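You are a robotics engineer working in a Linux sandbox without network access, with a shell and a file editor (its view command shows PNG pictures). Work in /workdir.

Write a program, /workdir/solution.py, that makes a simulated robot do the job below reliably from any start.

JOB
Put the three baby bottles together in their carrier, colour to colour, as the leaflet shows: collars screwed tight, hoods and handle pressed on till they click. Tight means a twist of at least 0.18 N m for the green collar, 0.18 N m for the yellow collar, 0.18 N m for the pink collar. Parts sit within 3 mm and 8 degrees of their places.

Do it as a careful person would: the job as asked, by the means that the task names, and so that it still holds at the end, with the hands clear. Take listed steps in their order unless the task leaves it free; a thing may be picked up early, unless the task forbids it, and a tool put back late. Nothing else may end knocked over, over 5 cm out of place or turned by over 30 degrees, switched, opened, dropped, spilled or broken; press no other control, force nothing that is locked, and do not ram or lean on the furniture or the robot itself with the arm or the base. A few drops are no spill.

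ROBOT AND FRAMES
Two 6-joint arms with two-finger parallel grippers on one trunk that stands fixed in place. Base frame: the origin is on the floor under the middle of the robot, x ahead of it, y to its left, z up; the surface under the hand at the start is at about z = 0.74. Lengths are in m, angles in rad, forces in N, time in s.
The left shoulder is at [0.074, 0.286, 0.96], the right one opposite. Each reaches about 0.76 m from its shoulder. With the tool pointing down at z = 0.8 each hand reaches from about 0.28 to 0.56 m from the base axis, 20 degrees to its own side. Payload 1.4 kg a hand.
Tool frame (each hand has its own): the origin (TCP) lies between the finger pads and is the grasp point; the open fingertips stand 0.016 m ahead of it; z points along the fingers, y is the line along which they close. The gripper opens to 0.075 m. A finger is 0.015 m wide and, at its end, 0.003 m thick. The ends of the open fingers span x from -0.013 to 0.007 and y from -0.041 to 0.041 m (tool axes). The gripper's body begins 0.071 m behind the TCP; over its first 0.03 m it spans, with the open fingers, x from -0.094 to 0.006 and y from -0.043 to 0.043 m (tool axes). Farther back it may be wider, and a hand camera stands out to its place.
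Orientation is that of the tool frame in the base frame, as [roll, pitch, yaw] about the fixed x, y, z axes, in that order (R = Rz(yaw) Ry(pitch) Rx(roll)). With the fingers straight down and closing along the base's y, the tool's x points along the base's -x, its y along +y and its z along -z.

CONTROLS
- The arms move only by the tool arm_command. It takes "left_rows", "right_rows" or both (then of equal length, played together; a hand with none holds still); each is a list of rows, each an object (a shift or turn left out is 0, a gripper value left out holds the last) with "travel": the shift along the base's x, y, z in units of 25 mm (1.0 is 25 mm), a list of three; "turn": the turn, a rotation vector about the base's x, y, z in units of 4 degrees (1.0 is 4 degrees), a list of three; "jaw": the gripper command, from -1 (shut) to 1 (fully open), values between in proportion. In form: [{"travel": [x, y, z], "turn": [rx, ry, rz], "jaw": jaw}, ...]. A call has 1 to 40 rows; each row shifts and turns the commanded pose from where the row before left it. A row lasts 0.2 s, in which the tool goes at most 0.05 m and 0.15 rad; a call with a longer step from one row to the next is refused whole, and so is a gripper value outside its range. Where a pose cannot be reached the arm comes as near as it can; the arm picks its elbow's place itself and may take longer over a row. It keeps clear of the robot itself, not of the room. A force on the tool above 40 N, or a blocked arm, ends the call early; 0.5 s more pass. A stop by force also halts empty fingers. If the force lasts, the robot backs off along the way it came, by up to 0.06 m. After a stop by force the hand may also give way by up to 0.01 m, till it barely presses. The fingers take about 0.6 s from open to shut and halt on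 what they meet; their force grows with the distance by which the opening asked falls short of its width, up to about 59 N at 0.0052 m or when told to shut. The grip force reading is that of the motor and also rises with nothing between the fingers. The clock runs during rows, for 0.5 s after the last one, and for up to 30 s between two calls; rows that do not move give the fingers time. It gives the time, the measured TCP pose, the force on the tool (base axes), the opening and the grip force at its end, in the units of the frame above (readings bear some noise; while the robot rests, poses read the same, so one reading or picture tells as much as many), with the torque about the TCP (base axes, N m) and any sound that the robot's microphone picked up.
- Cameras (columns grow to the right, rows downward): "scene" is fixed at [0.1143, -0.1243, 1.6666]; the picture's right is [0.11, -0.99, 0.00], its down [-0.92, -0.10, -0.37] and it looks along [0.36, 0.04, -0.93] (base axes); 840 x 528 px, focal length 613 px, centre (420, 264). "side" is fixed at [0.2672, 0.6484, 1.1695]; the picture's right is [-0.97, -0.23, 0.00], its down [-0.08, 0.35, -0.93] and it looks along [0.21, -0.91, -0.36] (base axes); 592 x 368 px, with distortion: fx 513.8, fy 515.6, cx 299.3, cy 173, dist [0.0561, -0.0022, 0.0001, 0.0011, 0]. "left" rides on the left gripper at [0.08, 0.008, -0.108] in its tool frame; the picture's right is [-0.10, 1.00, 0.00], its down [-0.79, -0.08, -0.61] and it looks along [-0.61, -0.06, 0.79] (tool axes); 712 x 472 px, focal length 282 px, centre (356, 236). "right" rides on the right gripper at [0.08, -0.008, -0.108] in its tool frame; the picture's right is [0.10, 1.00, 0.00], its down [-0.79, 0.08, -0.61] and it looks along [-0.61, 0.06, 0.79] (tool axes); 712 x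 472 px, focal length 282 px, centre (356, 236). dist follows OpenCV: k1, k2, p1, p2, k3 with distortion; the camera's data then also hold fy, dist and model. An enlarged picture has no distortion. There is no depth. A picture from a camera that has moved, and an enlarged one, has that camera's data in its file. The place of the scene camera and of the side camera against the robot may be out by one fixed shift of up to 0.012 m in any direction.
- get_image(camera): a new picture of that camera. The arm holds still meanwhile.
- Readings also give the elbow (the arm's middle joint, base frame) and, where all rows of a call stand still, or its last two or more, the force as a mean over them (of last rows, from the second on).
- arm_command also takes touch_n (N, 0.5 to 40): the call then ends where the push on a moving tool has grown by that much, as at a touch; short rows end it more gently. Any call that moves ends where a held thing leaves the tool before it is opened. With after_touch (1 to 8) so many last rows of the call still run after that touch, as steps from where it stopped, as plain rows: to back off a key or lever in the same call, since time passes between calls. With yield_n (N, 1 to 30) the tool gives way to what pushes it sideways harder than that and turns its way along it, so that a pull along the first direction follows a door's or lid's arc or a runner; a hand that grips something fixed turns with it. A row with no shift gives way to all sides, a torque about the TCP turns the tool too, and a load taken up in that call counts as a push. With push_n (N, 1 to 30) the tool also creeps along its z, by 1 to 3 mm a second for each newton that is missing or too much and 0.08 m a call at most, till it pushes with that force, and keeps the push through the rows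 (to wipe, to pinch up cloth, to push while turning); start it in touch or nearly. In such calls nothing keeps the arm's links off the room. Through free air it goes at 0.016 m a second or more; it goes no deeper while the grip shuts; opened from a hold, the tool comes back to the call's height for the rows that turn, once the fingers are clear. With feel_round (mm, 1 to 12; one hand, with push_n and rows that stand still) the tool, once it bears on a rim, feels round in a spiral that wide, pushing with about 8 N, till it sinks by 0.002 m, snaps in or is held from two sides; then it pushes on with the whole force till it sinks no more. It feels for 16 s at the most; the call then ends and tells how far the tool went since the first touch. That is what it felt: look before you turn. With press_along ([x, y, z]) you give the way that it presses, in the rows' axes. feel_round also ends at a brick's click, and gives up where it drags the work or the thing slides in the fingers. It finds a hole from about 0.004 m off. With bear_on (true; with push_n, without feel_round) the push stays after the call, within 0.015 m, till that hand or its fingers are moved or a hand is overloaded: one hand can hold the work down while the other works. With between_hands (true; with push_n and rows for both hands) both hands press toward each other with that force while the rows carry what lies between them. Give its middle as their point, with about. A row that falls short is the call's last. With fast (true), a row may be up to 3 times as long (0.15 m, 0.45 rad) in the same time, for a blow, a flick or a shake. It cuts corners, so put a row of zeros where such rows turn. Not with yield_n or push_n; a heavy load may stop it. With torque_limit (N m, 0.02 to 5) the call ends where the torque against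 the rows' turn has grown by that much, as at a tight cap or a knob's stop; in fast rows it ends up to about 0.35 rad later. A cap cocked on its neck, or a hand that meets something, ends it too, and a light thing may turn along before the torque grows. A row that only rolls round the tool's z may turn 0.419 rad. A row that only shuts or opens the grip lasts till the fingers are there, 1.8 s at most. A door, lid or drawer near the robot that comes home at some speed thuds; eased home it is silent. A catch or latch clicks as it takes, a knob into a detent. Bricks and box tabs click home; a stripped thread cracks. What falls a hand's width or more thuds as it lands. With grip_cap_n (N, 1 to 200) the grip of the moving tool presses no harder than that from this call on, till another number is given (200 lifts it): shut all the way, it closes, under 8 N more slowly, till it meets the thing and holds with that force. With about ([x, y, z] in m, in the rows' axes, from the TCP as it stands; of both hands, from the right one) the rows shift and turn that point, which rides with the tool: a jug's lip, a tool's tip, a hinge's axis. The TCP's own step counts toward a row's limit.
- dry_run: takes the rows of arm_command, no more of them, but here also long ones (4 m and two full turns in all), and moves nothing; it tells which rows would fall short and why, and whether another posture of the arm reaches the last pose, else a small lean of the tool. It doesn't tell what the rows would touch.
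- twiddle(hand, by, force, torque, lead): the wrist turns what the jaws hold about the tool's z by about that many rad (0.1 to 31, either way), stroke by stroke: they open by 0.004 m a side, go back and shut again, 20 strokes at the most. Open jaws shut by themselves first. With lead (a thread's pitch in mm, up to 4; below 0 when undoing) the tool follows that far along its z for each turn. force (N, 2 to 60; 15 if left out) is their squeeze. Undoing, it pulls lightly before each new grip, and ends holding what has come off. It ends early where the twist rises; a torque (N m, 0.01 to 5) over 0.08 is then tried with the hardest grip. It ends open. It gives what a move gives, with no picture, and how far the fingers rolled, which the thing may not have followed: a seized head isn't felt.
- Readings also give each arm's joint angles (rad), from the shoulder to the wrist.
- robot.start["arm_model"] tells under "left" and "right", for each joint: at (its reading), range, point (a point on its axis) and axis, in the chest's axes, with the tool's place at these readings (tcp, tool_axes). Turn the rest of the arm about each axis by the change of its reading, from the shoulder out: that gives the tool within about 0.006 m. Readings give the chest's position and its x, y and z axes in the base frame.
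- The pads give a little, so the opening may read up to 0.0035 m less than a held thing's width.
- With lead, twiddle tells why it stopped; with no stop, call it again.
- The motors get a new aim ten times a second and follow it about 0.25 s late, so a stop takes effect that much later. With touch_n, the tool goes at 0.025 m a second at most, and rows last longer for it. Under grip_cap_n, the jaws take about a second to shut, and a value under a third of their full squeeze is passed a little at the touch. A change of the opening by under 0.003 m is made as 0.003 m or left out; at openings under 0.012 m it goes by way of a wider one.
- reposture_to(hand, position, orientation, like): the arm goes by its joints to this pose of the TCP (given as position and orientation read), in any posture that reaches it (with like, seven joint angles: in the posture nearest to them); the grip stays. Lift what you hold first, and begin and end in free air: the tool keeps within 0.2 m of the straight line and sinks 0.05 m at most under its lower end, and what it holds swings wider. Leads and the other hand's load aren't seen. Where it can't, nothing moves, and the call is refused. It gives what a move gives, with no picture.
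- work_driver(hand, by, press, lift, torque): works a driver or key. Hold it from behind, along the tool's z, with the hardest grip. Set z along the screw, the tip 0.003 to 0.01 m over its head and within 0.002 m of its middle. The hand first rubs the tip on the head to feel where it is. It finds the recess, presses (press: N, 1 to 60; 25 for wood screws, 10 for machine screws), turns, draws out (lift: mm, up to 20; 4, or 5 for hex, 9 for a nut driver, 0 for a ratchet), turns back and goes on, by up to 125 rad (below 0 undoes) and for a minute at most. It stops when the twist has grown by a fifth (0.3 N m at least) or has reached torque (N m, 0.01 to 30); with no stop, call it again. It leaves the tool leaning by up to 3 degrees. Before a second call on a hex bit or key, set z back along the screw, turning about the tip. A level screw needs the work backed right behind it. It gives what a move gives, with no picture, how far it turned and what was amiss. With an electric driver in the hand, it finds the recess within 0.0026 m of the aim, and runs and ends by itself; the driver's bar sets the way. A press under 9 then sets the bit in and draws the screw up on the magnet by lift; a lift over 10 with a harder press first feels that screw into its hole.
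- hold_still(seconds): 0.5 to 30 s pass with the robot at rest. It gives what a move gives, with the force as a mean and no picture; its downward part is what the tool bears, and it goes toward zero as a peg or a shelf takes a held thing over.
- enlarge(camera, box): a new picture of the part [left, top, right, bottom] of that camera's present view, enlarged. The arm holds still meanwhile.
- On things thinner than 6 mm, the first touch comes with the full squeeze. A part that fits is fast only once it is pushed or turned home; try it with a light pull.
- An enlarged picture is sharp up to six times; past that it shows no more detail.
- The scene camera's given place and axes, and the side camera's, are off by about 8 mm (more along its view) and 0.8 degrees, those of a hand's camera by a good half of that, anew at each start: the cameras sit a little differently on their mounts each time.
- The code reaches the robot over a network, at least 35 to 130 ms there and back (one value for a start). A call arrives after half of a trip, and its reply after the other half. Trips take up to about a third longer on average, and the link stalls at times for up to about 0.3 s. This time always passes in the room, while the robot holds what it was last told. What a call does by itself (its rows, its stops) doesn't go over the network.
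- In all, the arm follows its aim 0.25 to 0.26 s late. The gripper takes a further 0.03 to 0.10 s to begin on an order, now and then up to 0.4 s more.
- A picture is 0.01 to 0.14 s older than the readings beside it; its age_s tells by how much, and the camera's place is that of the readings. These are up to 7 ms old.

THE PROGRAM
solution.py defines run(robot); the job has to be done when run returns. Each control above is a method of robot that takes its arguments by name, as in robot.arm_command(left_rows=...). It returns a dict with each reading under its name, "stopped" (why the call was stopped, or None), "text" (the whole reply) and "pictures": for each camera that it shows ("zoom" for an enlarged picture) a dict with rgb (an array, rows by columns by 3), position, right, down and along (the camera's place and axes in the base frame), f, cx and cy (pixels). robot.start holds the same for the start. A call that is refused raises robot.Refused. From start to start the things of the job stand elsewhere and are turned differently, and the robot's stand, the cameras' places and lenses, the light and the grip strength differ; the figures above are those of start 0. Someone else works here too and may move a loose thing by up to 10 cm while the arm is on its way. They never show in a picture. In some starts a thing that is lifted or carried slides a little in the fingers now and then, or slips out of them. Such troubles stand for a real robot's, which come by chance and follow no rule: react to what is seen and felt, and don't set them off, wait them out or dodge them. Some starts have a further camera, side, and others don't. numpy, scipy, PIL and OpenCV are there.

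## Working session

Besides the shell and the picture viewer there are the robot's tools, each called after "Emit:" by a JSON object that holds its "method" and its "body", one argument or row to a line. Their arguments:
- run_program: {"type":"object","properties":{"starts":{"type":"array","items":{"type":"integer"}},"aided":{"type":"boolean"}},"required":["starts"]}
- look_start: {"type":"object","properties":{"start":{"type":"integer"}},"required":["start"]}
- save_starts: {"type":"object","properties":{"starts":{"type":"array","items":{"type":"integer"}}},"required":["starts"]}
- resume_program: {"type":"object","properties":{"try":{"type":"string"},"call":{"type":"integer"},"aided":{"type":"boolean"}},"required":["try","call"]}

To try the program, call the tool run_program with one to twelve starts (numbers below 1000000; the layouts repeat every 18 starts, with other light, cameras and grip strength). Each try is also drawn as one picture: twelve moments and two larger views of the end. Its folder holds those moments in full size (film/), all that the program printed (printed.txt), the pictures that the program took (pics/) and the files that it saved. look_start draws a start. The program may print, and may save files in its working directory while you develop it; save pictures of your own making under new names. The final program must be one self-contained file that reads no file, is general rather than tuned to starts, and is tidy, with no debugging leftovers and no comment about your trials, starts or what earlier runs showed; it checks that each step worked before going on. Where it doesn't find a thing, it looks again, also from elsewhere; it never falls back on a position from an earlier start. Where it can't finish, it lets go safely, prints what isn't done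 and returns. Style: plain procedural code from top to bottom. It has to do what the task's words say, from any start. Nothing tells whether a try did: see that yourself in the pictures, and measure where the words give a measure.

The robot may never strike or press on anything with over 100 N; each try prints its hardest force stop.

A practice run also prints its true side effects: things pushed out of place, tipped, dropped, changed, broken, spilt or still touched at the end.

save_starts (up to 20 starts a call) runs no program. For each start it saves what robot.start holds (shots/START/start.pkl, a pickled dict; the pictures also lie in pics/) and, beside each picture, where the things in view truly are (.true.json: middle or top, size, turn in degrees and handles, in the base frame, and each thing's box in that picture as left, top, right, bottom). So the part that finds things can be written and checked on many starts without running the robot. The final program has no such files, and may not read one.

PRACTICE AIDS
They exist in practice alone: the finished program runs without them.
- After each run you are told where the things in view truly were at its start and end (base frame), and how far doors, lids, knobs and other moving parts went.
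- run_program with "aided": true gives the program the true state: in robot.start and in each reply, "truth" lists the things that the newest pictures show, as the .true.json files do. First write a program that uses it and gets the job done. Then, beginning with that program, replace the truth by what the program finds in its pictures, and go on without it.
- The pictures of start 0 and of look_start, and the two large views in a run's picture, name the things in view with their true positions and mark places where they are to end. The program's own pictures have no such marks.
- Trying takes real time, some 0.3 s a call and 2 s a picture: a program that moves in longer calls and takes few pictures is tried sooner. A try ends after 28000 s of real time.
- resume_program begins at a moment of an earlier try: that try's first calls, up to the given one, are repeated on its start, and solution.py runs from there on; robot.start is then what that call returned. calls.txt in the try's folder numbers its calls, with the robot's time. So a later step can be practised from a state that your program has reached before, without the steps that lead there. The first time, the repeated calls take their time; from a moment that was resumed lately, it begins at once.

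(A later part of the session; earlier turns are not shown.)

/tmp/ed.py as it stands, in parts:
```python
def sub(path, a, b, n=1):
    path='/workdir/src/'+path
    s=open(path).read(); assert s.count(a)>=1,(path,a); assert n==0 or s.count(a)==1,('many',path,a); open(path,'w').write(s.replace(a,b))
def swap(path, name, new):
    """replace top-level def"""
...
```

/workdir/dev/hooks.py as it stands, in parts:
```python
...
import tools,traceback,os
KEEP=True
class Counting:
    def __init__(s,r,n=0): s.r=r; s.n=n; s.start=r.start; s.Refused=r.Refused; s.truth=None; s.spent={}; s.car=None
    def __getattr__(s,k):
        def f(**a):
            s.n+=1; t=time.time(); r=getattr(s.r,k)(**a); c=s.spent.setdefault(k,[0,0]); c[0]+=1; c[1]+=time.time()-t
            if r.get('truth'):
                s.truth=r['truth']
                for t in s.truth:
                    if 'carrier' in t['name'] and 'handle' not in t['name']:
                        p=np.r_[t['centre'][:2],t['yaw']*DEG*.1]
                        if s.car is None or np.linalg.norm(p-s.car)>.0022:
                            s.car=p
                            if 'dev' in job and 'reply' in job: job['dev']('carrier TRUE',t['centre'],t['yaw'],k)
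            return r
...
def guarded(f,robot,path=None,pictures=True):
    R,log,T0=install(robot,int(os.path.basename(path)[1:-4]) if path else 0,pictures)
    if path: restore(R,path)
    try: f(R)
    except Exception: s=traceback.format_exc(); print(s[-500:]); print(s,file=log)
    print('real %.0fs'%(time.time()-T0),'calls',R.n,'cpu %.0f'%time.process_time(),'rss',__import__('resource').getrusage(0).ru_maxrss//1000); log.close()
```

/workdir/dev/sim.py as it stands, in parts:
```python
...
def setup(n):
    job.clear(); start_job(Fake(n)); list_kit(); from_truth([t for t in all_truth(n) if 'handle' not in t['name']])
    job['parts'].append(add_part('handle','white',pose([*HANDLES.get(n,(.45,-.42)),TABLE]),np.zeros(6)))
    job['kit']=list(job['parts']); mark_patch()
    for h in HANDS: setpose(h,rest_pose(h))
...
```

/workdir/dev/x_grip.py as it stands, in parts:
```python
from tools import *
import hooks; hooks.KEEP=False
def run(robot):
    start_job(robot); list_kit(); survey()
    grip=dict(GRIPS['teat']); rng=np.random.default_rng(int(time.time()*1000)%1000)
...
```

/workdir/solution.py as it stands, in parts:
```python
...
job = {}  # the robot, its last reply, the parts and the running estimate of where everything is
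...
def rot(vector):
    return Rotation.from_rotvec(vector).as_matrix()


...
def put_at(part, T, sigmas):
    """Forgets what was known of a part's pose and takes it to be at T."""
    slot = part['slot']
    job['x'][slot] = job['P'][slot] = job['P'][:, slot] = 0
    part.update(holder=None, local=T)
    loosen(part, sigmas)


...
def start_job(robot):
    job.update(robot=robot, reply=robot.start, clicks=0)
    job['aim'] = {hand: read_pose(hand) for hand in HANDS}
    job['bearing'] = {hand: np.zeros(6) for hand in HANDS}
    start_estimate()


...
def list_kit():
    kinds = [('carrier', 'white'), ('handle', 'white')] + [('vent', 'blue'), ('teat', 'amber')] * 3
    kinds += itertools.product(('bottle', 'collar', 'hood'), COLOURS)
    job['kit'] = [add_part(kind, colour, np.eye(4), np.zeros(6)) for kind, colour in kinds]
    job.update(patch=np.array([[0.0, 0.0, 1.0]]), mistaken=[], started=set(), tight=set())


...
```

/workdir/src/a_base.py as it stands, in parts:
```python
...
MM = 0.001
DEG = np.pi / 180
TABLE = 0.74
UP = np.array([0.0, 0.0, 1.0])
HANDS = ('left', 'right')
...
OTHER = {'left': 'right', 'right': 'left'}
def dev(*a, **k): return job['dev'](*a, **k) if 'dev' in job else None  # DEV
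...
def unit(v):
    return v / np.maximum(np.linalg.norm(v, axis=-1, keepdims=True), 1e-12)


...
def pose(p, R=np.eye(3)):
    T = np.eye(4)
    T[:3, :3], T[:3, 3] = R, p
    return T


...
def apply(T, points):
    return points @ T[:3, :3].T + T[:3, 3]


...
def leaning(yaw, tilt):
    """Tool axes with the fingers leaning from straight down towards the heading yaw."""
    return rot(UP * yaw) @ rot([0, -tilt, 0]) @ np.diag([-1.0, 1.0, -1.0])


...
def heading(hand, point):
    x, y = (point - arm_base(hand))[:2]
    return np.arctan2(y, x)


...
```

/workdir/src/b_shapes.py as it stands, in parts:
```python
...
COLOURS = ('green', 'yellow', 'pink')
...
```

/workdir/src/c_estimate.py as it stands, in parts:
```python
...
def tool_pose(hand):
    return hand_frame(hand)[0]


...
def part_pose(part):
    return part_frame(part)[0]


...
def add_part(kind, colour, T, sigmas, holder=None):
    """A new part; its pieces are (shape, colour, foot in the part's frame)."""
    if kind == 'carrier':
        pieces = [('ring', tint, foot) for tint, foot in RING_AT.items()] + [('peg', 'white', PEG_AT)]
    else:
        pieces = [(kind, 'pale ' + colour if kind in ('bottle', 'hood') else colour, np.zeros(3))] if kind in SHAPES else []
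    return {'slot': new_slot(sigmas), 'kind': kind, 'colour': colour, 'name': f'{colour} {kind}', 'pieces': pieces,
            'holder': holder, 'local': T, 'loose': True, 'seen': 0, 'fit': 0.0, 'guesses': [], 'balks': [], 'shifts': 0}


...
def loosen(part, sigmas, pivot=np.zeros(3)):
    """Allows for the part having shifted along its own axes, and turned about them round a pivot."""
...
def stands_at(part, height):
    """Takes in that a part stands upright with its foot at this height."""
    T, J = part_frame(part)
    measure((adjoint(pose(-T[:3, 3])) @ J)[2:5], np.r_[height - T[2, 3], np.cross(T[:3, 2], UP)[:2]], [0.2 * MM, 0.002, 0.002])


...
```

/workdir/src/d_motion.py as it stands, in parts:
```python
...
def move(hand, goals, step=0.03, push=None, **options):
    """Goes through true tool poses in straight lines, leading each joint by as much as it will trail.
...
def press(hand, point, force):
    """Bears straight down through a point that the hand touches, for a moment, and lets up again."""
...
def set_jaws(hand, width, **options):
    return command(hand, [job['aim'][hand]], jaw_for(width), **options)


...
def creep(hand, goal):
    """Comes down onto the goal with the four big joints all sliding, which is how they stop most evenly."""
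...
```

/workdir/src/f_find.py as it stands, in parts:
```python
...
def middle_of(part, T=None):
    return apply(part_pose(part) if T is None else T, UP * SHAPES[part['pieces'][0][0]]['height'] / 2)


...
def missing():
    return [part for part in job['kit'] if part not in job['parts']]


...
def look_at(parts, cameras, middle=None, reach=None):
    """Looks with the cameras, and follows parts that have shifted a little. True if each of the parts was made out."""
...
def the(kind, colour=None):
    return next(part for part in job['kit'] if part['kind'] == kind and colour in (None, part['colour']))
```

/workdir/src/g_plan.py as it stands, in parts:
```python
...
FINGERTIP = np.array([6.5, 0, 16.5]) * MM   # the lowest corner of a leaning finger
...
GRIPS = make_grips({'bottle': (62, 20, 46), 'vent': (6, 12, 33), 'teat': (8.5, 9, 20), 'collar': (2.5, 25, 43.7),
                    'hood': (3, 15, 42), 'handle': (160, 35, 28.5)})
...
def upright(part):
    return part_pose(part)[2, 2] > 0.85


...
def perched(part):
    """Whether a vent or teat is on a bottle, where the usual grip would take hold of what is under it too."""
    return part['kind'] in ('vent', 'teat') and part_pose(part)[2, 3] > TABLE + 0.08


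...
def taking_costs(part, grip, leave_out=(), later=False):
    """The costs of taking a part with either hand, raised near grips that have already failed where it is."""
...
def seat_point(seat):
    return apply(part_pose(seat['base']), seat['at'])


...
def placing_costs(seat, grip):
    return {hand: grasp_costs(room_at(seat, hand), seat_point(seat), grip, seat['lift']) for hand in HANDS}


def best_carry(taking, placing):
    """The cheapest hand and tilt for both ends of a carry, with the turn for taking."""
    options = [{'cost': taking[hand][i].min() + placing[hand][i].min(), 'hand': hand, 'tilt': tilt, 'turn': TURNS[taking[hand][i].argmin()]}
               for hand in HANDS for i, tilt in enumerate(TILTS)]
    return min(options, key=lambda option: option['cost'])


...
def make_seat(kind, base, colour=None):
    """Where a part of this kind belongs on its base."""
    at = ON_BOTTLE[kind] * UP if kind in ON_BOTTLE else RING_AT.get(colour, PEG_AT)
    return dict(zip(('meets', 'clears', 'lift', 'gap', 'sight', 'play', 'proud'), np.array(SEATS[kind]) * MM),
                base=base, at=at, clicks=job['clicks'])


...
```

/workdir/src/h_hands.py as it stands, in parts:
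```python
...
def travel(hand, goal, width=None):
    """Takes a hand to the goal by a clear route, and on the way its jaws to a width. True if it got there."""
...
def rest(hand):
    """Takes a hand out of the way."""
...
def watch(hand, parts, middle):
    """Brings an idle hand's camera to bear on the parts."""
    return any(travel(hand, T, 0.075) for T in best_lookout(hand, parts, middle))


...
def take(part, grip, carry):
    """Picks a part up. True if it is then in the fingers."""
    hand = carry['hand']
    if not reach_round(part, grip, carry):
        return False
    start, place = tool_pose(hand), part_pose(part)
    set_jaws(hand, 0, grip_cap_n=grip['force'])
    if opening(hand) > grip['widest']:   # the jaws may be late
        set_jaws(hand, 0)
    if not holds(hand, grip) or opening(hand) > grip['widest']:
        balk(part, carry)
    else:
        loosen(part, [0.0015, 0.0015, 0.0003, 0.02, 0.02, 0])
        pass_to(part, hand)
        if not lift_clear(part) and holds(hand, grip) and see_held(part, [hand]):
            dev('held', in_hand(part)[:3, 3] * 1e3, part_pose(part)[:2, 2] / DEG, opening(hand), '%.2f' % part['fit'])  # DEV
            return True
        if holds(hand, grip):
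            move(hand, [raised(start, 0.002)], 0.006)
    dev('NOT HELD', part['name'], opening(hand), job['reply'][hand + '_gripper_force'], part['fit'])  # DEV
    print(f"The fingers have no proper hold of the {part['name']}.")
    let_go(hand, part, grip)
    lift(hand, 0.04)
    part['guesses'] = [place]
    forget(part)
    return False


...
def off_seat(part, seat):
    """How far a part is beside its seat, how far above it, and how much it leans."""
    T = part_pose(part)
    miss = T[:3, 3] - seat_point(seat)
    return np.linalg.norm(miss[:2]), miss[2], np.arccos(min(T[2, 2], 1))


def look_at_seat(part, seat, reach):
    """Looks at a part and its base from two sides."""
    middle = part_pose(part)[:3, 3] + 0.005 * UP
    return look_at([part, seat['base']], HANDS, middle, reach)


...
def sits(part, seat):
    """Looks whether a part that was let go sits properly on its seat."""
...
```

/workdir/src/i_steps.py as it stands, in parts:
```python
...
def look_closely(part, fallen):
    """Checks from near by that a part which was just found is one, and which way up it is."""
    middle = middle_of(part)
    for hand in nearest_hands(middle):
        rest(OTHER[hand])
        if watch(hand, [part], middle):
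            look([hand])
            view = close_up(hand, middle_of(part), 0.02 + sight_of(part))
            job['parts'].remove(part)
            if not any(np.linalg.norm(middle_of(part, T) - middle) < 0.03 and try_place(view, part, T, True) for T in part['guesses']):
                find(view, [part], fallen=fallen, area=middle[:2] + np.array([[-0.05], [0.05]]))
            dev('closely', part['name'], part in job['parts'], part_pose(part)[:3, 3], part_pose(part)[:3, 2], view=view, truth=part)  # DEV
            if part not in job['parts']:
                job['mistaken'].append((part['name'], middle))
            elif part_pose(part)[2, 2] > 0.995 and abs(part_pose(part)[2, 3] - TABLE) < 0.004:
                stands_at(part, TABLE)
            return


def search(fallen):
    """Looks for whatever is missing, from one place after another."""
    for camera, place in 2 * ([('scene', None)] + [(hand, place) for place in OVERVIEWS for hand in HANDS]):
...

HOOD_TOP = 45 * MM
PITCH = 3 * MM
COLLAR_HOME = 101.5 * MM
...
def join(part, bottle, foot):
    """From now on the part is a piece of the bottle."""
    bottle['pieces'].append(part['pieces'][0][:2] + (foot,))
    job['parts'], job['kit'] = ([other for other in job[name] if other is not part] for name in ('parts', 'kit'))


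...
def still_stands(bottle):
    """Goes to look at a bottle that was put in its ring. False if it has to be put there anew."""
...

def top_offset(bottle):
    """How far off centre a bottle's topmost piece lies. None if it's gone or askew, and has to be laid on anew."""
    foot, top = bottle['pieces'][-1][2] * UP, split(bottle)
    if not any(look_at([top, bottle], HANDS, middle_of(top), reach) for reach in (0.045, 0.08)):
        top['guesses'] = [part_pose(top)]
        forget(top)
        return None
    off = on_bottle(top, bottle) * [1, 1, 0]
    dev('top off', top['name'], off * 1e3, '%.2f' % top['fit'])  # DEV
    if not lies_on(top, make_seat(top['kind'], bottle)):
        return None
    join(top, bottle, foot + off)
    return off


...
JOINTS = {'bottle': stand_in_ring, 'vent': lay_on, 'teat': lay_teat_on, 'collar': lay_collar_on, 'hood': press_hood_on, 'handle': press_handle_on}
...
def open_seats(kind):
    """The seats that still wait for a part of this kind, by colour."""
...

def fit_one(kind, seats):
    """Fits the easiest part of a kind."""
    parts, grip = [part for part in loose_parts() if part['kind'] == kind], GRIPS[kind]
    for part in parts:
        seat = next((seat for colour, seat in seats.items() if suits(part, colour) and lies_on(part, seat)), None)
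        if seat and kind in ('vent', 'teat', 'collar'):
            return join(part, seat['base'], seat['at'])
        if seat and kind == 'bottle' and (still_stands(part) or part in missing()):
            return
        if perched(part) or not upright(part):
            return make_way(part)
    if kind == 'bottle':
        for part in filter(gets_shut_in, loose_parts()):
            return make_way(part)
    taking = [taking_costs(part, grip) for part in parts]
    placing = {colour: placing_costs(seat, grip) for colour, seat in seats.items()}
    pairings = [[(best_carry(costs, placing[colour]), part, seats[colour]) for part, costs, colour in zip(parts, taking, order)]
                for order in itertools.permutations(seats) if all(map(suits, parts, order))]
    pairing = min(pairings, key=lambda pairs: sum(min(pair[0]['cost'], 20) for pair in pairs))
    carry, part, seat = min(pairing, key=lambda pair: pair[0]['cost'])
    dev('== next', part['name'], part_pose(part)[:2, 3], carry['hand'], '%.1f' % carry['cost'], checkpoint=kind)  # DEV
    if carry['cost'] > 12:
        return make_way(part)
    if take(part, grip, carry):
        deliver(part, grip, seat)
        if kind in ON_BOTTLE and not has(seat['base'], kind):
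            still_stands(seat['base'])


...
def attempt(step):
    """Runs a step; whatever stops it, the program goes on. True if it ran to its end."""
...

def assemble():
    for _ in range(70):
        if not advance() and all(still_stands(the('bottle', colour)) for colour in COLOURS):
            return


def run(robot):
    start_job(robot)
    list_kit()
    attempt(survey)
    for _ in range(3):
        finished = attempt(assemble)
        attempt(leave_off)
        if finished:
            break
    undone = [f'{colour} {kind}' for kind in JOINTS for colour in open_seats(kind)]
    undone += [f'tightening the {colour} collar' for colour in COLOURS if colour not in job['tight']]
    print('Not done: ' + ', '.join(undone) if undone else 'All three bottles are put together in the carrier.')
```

```bash
cd /workdir; python3 - <<'E'
import sys; sys.path.insert(0,'/tmp')
from ed import *
sub('i_steps.py','''def top_offset(bottle):''','''def is_stuck(vent, seat):
    """Whether a vent is wedged askew in a bottle's neck."""
    aside, above, lean = off_seat(vent, seat)
    return aside < 0.005 and above < 0.011 and 4 * DEG < lean < 30 * DEG and perched(vent)


def press_vent_in(vent, seat):
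    """Presses a wedged vent down on its high side with the shut fingertips; lifting it would take the bottle along."""
    costs = placing_costs(seat, GRIPS['vent'])
    carry = best_carry(costs, costs)
    hand, R = carry['hand'], leaning(heading(carry['hand'], seat_point(seat)) + carry['turn'], carry['tilt'])

    def goal(height):
        foot, axis = part_pose(vent)[:3, 3], part_pose(vent)[:3, 2]
        return pose(foot + FLANGE_TOP * axis + 0.012 * unit(UP - axis[2] * axis) + height * UP - R @ FINGERTIP, R)

    print(f"The vent is stuck askew in the {seat['base']['name']}.")
    vent['presses'] += 1
    rest(OTHER[hand])
    set_jaws(hand, 0, grip_cap_n=15)
    if travel(hand, goal(0.025)):
        watch(OTHER[hand], [vent, seat['base']], seat_point(seat))
        for force in (3, 6, 10):
            if not look_at_seat(vent, seat, 0.06) or not is_stuck(vent, seat):
                break
            move(hand, [goal(0.012)], 0.01)
            look_at_seat(vent, seat, 0.06)
            creep(hand, goal(0.004))
            move(hand, [goal(-0.005)], 0.002)
            dev('  vent tip', (tool_pose(hand) - goal(0))[:3, 3] * 1e3, carry['tilt'] / DEG, force)  # DEV
            press(hand, apply(tool_pose(hand), FINGERTIP), force)
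            move(hand, [goal(0.025)], 0.01)
            loosen(seat['base'], [0.001, 0.001, 0, 0, 0, 0])
            if sits(vent, seat) or vent in missing():
                break


def top_offset(bottle):''')
sub('i_steps.py','''HOOD_TOP = 45 * MM
''','''FLANGE_TOP = 13 * MM
HOOD_TOP = 45 * MM
''')
sub('c_estimate.py',"""'shifts': 0}""","""'shifts': 0, 'presses': 0}""")
sub('i_steps.py','''        if perched(part) or not upright(part):
''','''        seat = next((seat for seat in seats.values() if kind == 'vent' and is_stuck(part, seat)), None)
        if seat and part['presses'] < 3:
            return press_vent_in(part, seat)
        if perched(part) or not upright(part):
''')
sub('i_steps.py','''def fit_one(kind, seats):
    """Fits the easiest part of a kind."""''','''def behind_carrier(part):
    ahead, aside, _ = middle_of(part) - part_pose(the('carrier'))[:3, 3]
    return ahead > 0.05 and abs(aside) < 0.13


def fit_one(kind, seats):
    """Fits the easiest part of a kind; a bottle behind the carrier goes in before others stand in its way."""''')
sub('i_steps.py','''    carry, part, seat = min(pairing, key=lambda pair: pair[0]['cost'])
''','''    carry, part, seat = min(pairing, key=lambda pair: pair[0]['cost'] - 4 * (kind == 'bottle' and behind_carrier(pair[1])))
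''')
sub('i_steps.py','''                stands_at(part, TABLE)
            return
''','''                stands_at(part, TABLE)
            elif middle_of(part)[2] > TABLE + 0.09 and watch(OTHER[hand], [part], middle_of(part)):
                loosen(part, [0.002] * 3 + [0.05, 0.05, 0])
                look_at([part], HANDS, middle_of(part), 0.05)
            return
''')
E
cat > dev/t_order.py <<'E'
from sim import *
import sys
L=int(sys.argv[1]); setup(L); s=f'L{L}'
for c in COLOURS:
    b=the('bottle',c); g=GRIPS['bottle']; seat=make_seat('bottle',the('carrier'),c)
    carry=best_carry(taking_costs(b,g),placing_costs(seat,g))
    s+=f" {c}{part_pose(b)[:2,3].round(2)} {carry['hand'][0]}{carry['tilt']/DEG:.0f} c{carry['cost']:.1f} {'BEHIND' if behind_carrier(b) else ''}"
print(s)
E
cd dev; seq 0 17 | timeout 100 xargs -P 9 -n1 python3 t_order.py 2>&1 | sort -V
```

```text
L0 green[0.56 0.07] r42 c1.0  yellow[0.42 0.12] r39 c1.1  pink[0.66 0.11] l48 c2.9 
L1 green[0.52 0.1 ] l33 c1.6  yellow[0.44 0.12] r39 c1.2  pink[0.65 0.1 ] l54 c3.1 
L2 green[0.62 0.19] l39 c1.3  yellow[0.38 0.2 ] r45 c1.9  pink[0.69 0.08] l51 c1.8 BEHIND
L3 green[0.51 0.22] l36 c1.0  yellow[0.38 0.1 ] l39 c1.3  pink[0.73 0.26] l54 c2.6 
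L4 green[0.43 0.18] l33 c1.0  yellow[0.31 0.06] r30 c0.7  pink[0.5  0.22] l33 c1.9 
L5 green[0.42 0.3 ] l33 c1.1  yellow[0.28 0.05] l30 c0.8  pink[0.53 0.32] l36 c1.4 
L6 green[0.47 0.06] r39 c1.7  yellow[0.39 0.08] r36 c2.2  pink[0.65 0.11] r60 c3.1 
L7 green[0.49 0.16] r45 c1.4  yellow[0.32 0.11] r33 c0.7  pink[0.57 0.14] l36 c1.9 
L8 green[0.27 0.24] r45 c1.7  yellow[0.4  0.18] r39 c0.8  pink[0.5  0.22] l42 c1.8 
L9 green[ 0.68 -0.09] r48 c1.4 BEHIND yellow[ 0.35 -0.13] l39 c1.1  pink[0.41 0.17] r42 c1.6 
L10 green[0.53 0.16] l30 c1.2  yellow[0.34 0.16] r42 c1.8  pink[ 0.7  -0.02] r57 c2.7 BEHIND
L11 green[0.5  0.28] l39 c1.3  yellow[0.32 0.25] r45 c1.8  pink[0.6  0.28] l33 c1.7 
L12 green[0.49 0.29] l24 c1.0  yellow[0.38 0.31] l36 c1.4  pink[0.64 0.23] l39 c1.0 
L13 green[0.49 0.23] l45 c2.0  yellow[0.4  0.14] r45 c1.3  pink[0.62 0.22] l36 c1.9 
L14 green[0.51 0.22] l33 c1.4  yellow[0.42 0.27] l36 c1.7  pink[0.3 0.2] r33 c0.8 
L15 green[0.57 0.04] r42 c1.3  yellow[0.47 0.08] r36 c0.9  pink[0.66 0.04] r60 c3.9 
L16 green[0.58 0.04] r42 c1.1 BEHIND yellow[0.35 0.12] r36 c0.8  pink[0.44 0.15] r36 c1.3 
L17 green[ 0.68 -0.05] r51 c1.7 BEHIND yellow[0.42 0.19] r42 c1.8  pink[0.61 0.18] l51 c1.9 
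```

```bash
cd /workdir; python3 - <<'E'
import sys; sys.path.insert(0,'/tmp')
from ed import *
swap('i_steps.py','assemble','''def undone():
    left = [f'{colour} {kind}' for kind in JOINTS for colour in open_seats(kind)]
    return left + [f'tightening the {colour} collar' for colour in COLOURS if colour not in job['tight']]


def assemble():
    """Works on till all is done, or till many steps in a row have got no further."""
    while len(job['to do']) - np.argmin(job['to do']) <= 16:
        if not advance() and all(still_stands(the('bottle', colour)) for colour in COLOURS):
            return
        job['to do'].append(len(undone()))
''')
swap('i_steps.py','run','''def run(robot):
    start_job(robot)
    list_kit()
    job['to do'] = [len(undone())]
    attempt(survey)
    for _ in range(3):
        finished = attempt(assemble)
        attempt(leave_off)
        if finished:
            break
    print('Not done: ' + ', '.join(undone()) if undone() else 'All three bottles are put together in the carrier.')
''')
sub('h_hands.py','''    part['guesses'] = [place]
''','''    part['guesses'] = [place] + (part['guesses'] if perched(part) else [])
''')
s=open('dev/hooks.py').read()
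s=s.replace("            s.n+=1; t=time.time();","            if time.time()>LIMIT[0]: raise SystemExit\n            s.n+=1; t=time.time();").replace("KEEP=True\n","KEEP=False\nLIMIT=[1e18]\n")
open('dev/hooks.py','w').write(s)
E
grep -n "LIMIT" dev/hooks.py; diff src/h_hands.py src_060/h_hands.py
cat > stub_v.py <<'E'
import sys,time; sys.path.insert(0,'/workdir/dev')
import hooks, i_steps, h_hands, numpy as np
from i_steps import job, open_seats, dev
def run(robot):
    hooks.LIMIT[0]=time.time()+1000
    adv=i_steps.advance
    def advance():
        if not i_steps.missing() and not open_seats('bottle') and not open_seats('vent'): print('vents done'); raise SystemExit
        return adv()
    i_steps.advance=advance
    lu=h_hands.line_up; n=[0]
    def line_up(part,grip,seat,tol):
        if part['kind']=='vent':
            n[0]+=1
            if n[0]<=3:
                a=np.random.default_rng(int(abs(robot.start['left_position'][0])*1e5)+n[0]).uniform(0,6.28); r=(.0025,.002,.003)[n[0]-1]
                dev('inject',a,r); seat=dict(seat,at=seat['at']+r*np.array([np.cos(a),np.sin(a),0]))
        return lu(part,grip,seat,tol)
    h_hands.line_up=line_up
    def f(R):
        try: i_steps.run(R)
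        except SystemExit: print('end')
    hooks.guarded(f,robot)
E
cat > dev/t_press.py <<'E'
from sim import *
import i_steps
setup(9); job['to do']=[len(i_steps.undone())]; print(job['to do'])
for c in COLOURS:
    b=the('bottle',c); put_at(b,pose(seat_point(make_seat('bottle',the('carrier'),c))),np.zeros(6)); b['loose']=False
v=the('vent'); seat=make_seat('vent',the('bottle','pink')); put_at(v,pose(seat_point(seat)+[.0014,0,.0065],rot([0,-.32,0])),np.zeros(6))
print(i_steps.is_stuck(v,seat),i_steps.is_stuck(v,make_seat('vent',the('bottle','green'))))
costs=placing_costs(seat,GRIPS['vent']); print(best_carry(costs,costs))
foot,axis=part_pose(v)[:3,3],part_pose(v)[:3,2]; print((foot+.013*axis+.012*unit(UP-axis[2]*axis)-seat_point(seat))*1e3)
E
cd dev; python3 t_press.py; cd ..; python3 -m pyflakes src/i_steps.py 2>/dev/null | grep -v "import \*\|may be undefined" | head; cp stub_v.py solution.py
```

```text
4:LIMIT=[1e18]
9:            if time.time()>LIMIT[0]: raise SystemExit
136c136
<     part['guesses'] = [place] + (part['guesses'] if perched(part) else [])
---
>     part['guesses'] = [place]
[19]
True False
{'cost': np.float64(3.0323680095860714), 'hand': 'right', 'tilt': np.float64(0.6283185307179586), 'turn': np.float64(-0.17453292519943295)}
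[ 8.7   0.   22.61]
```

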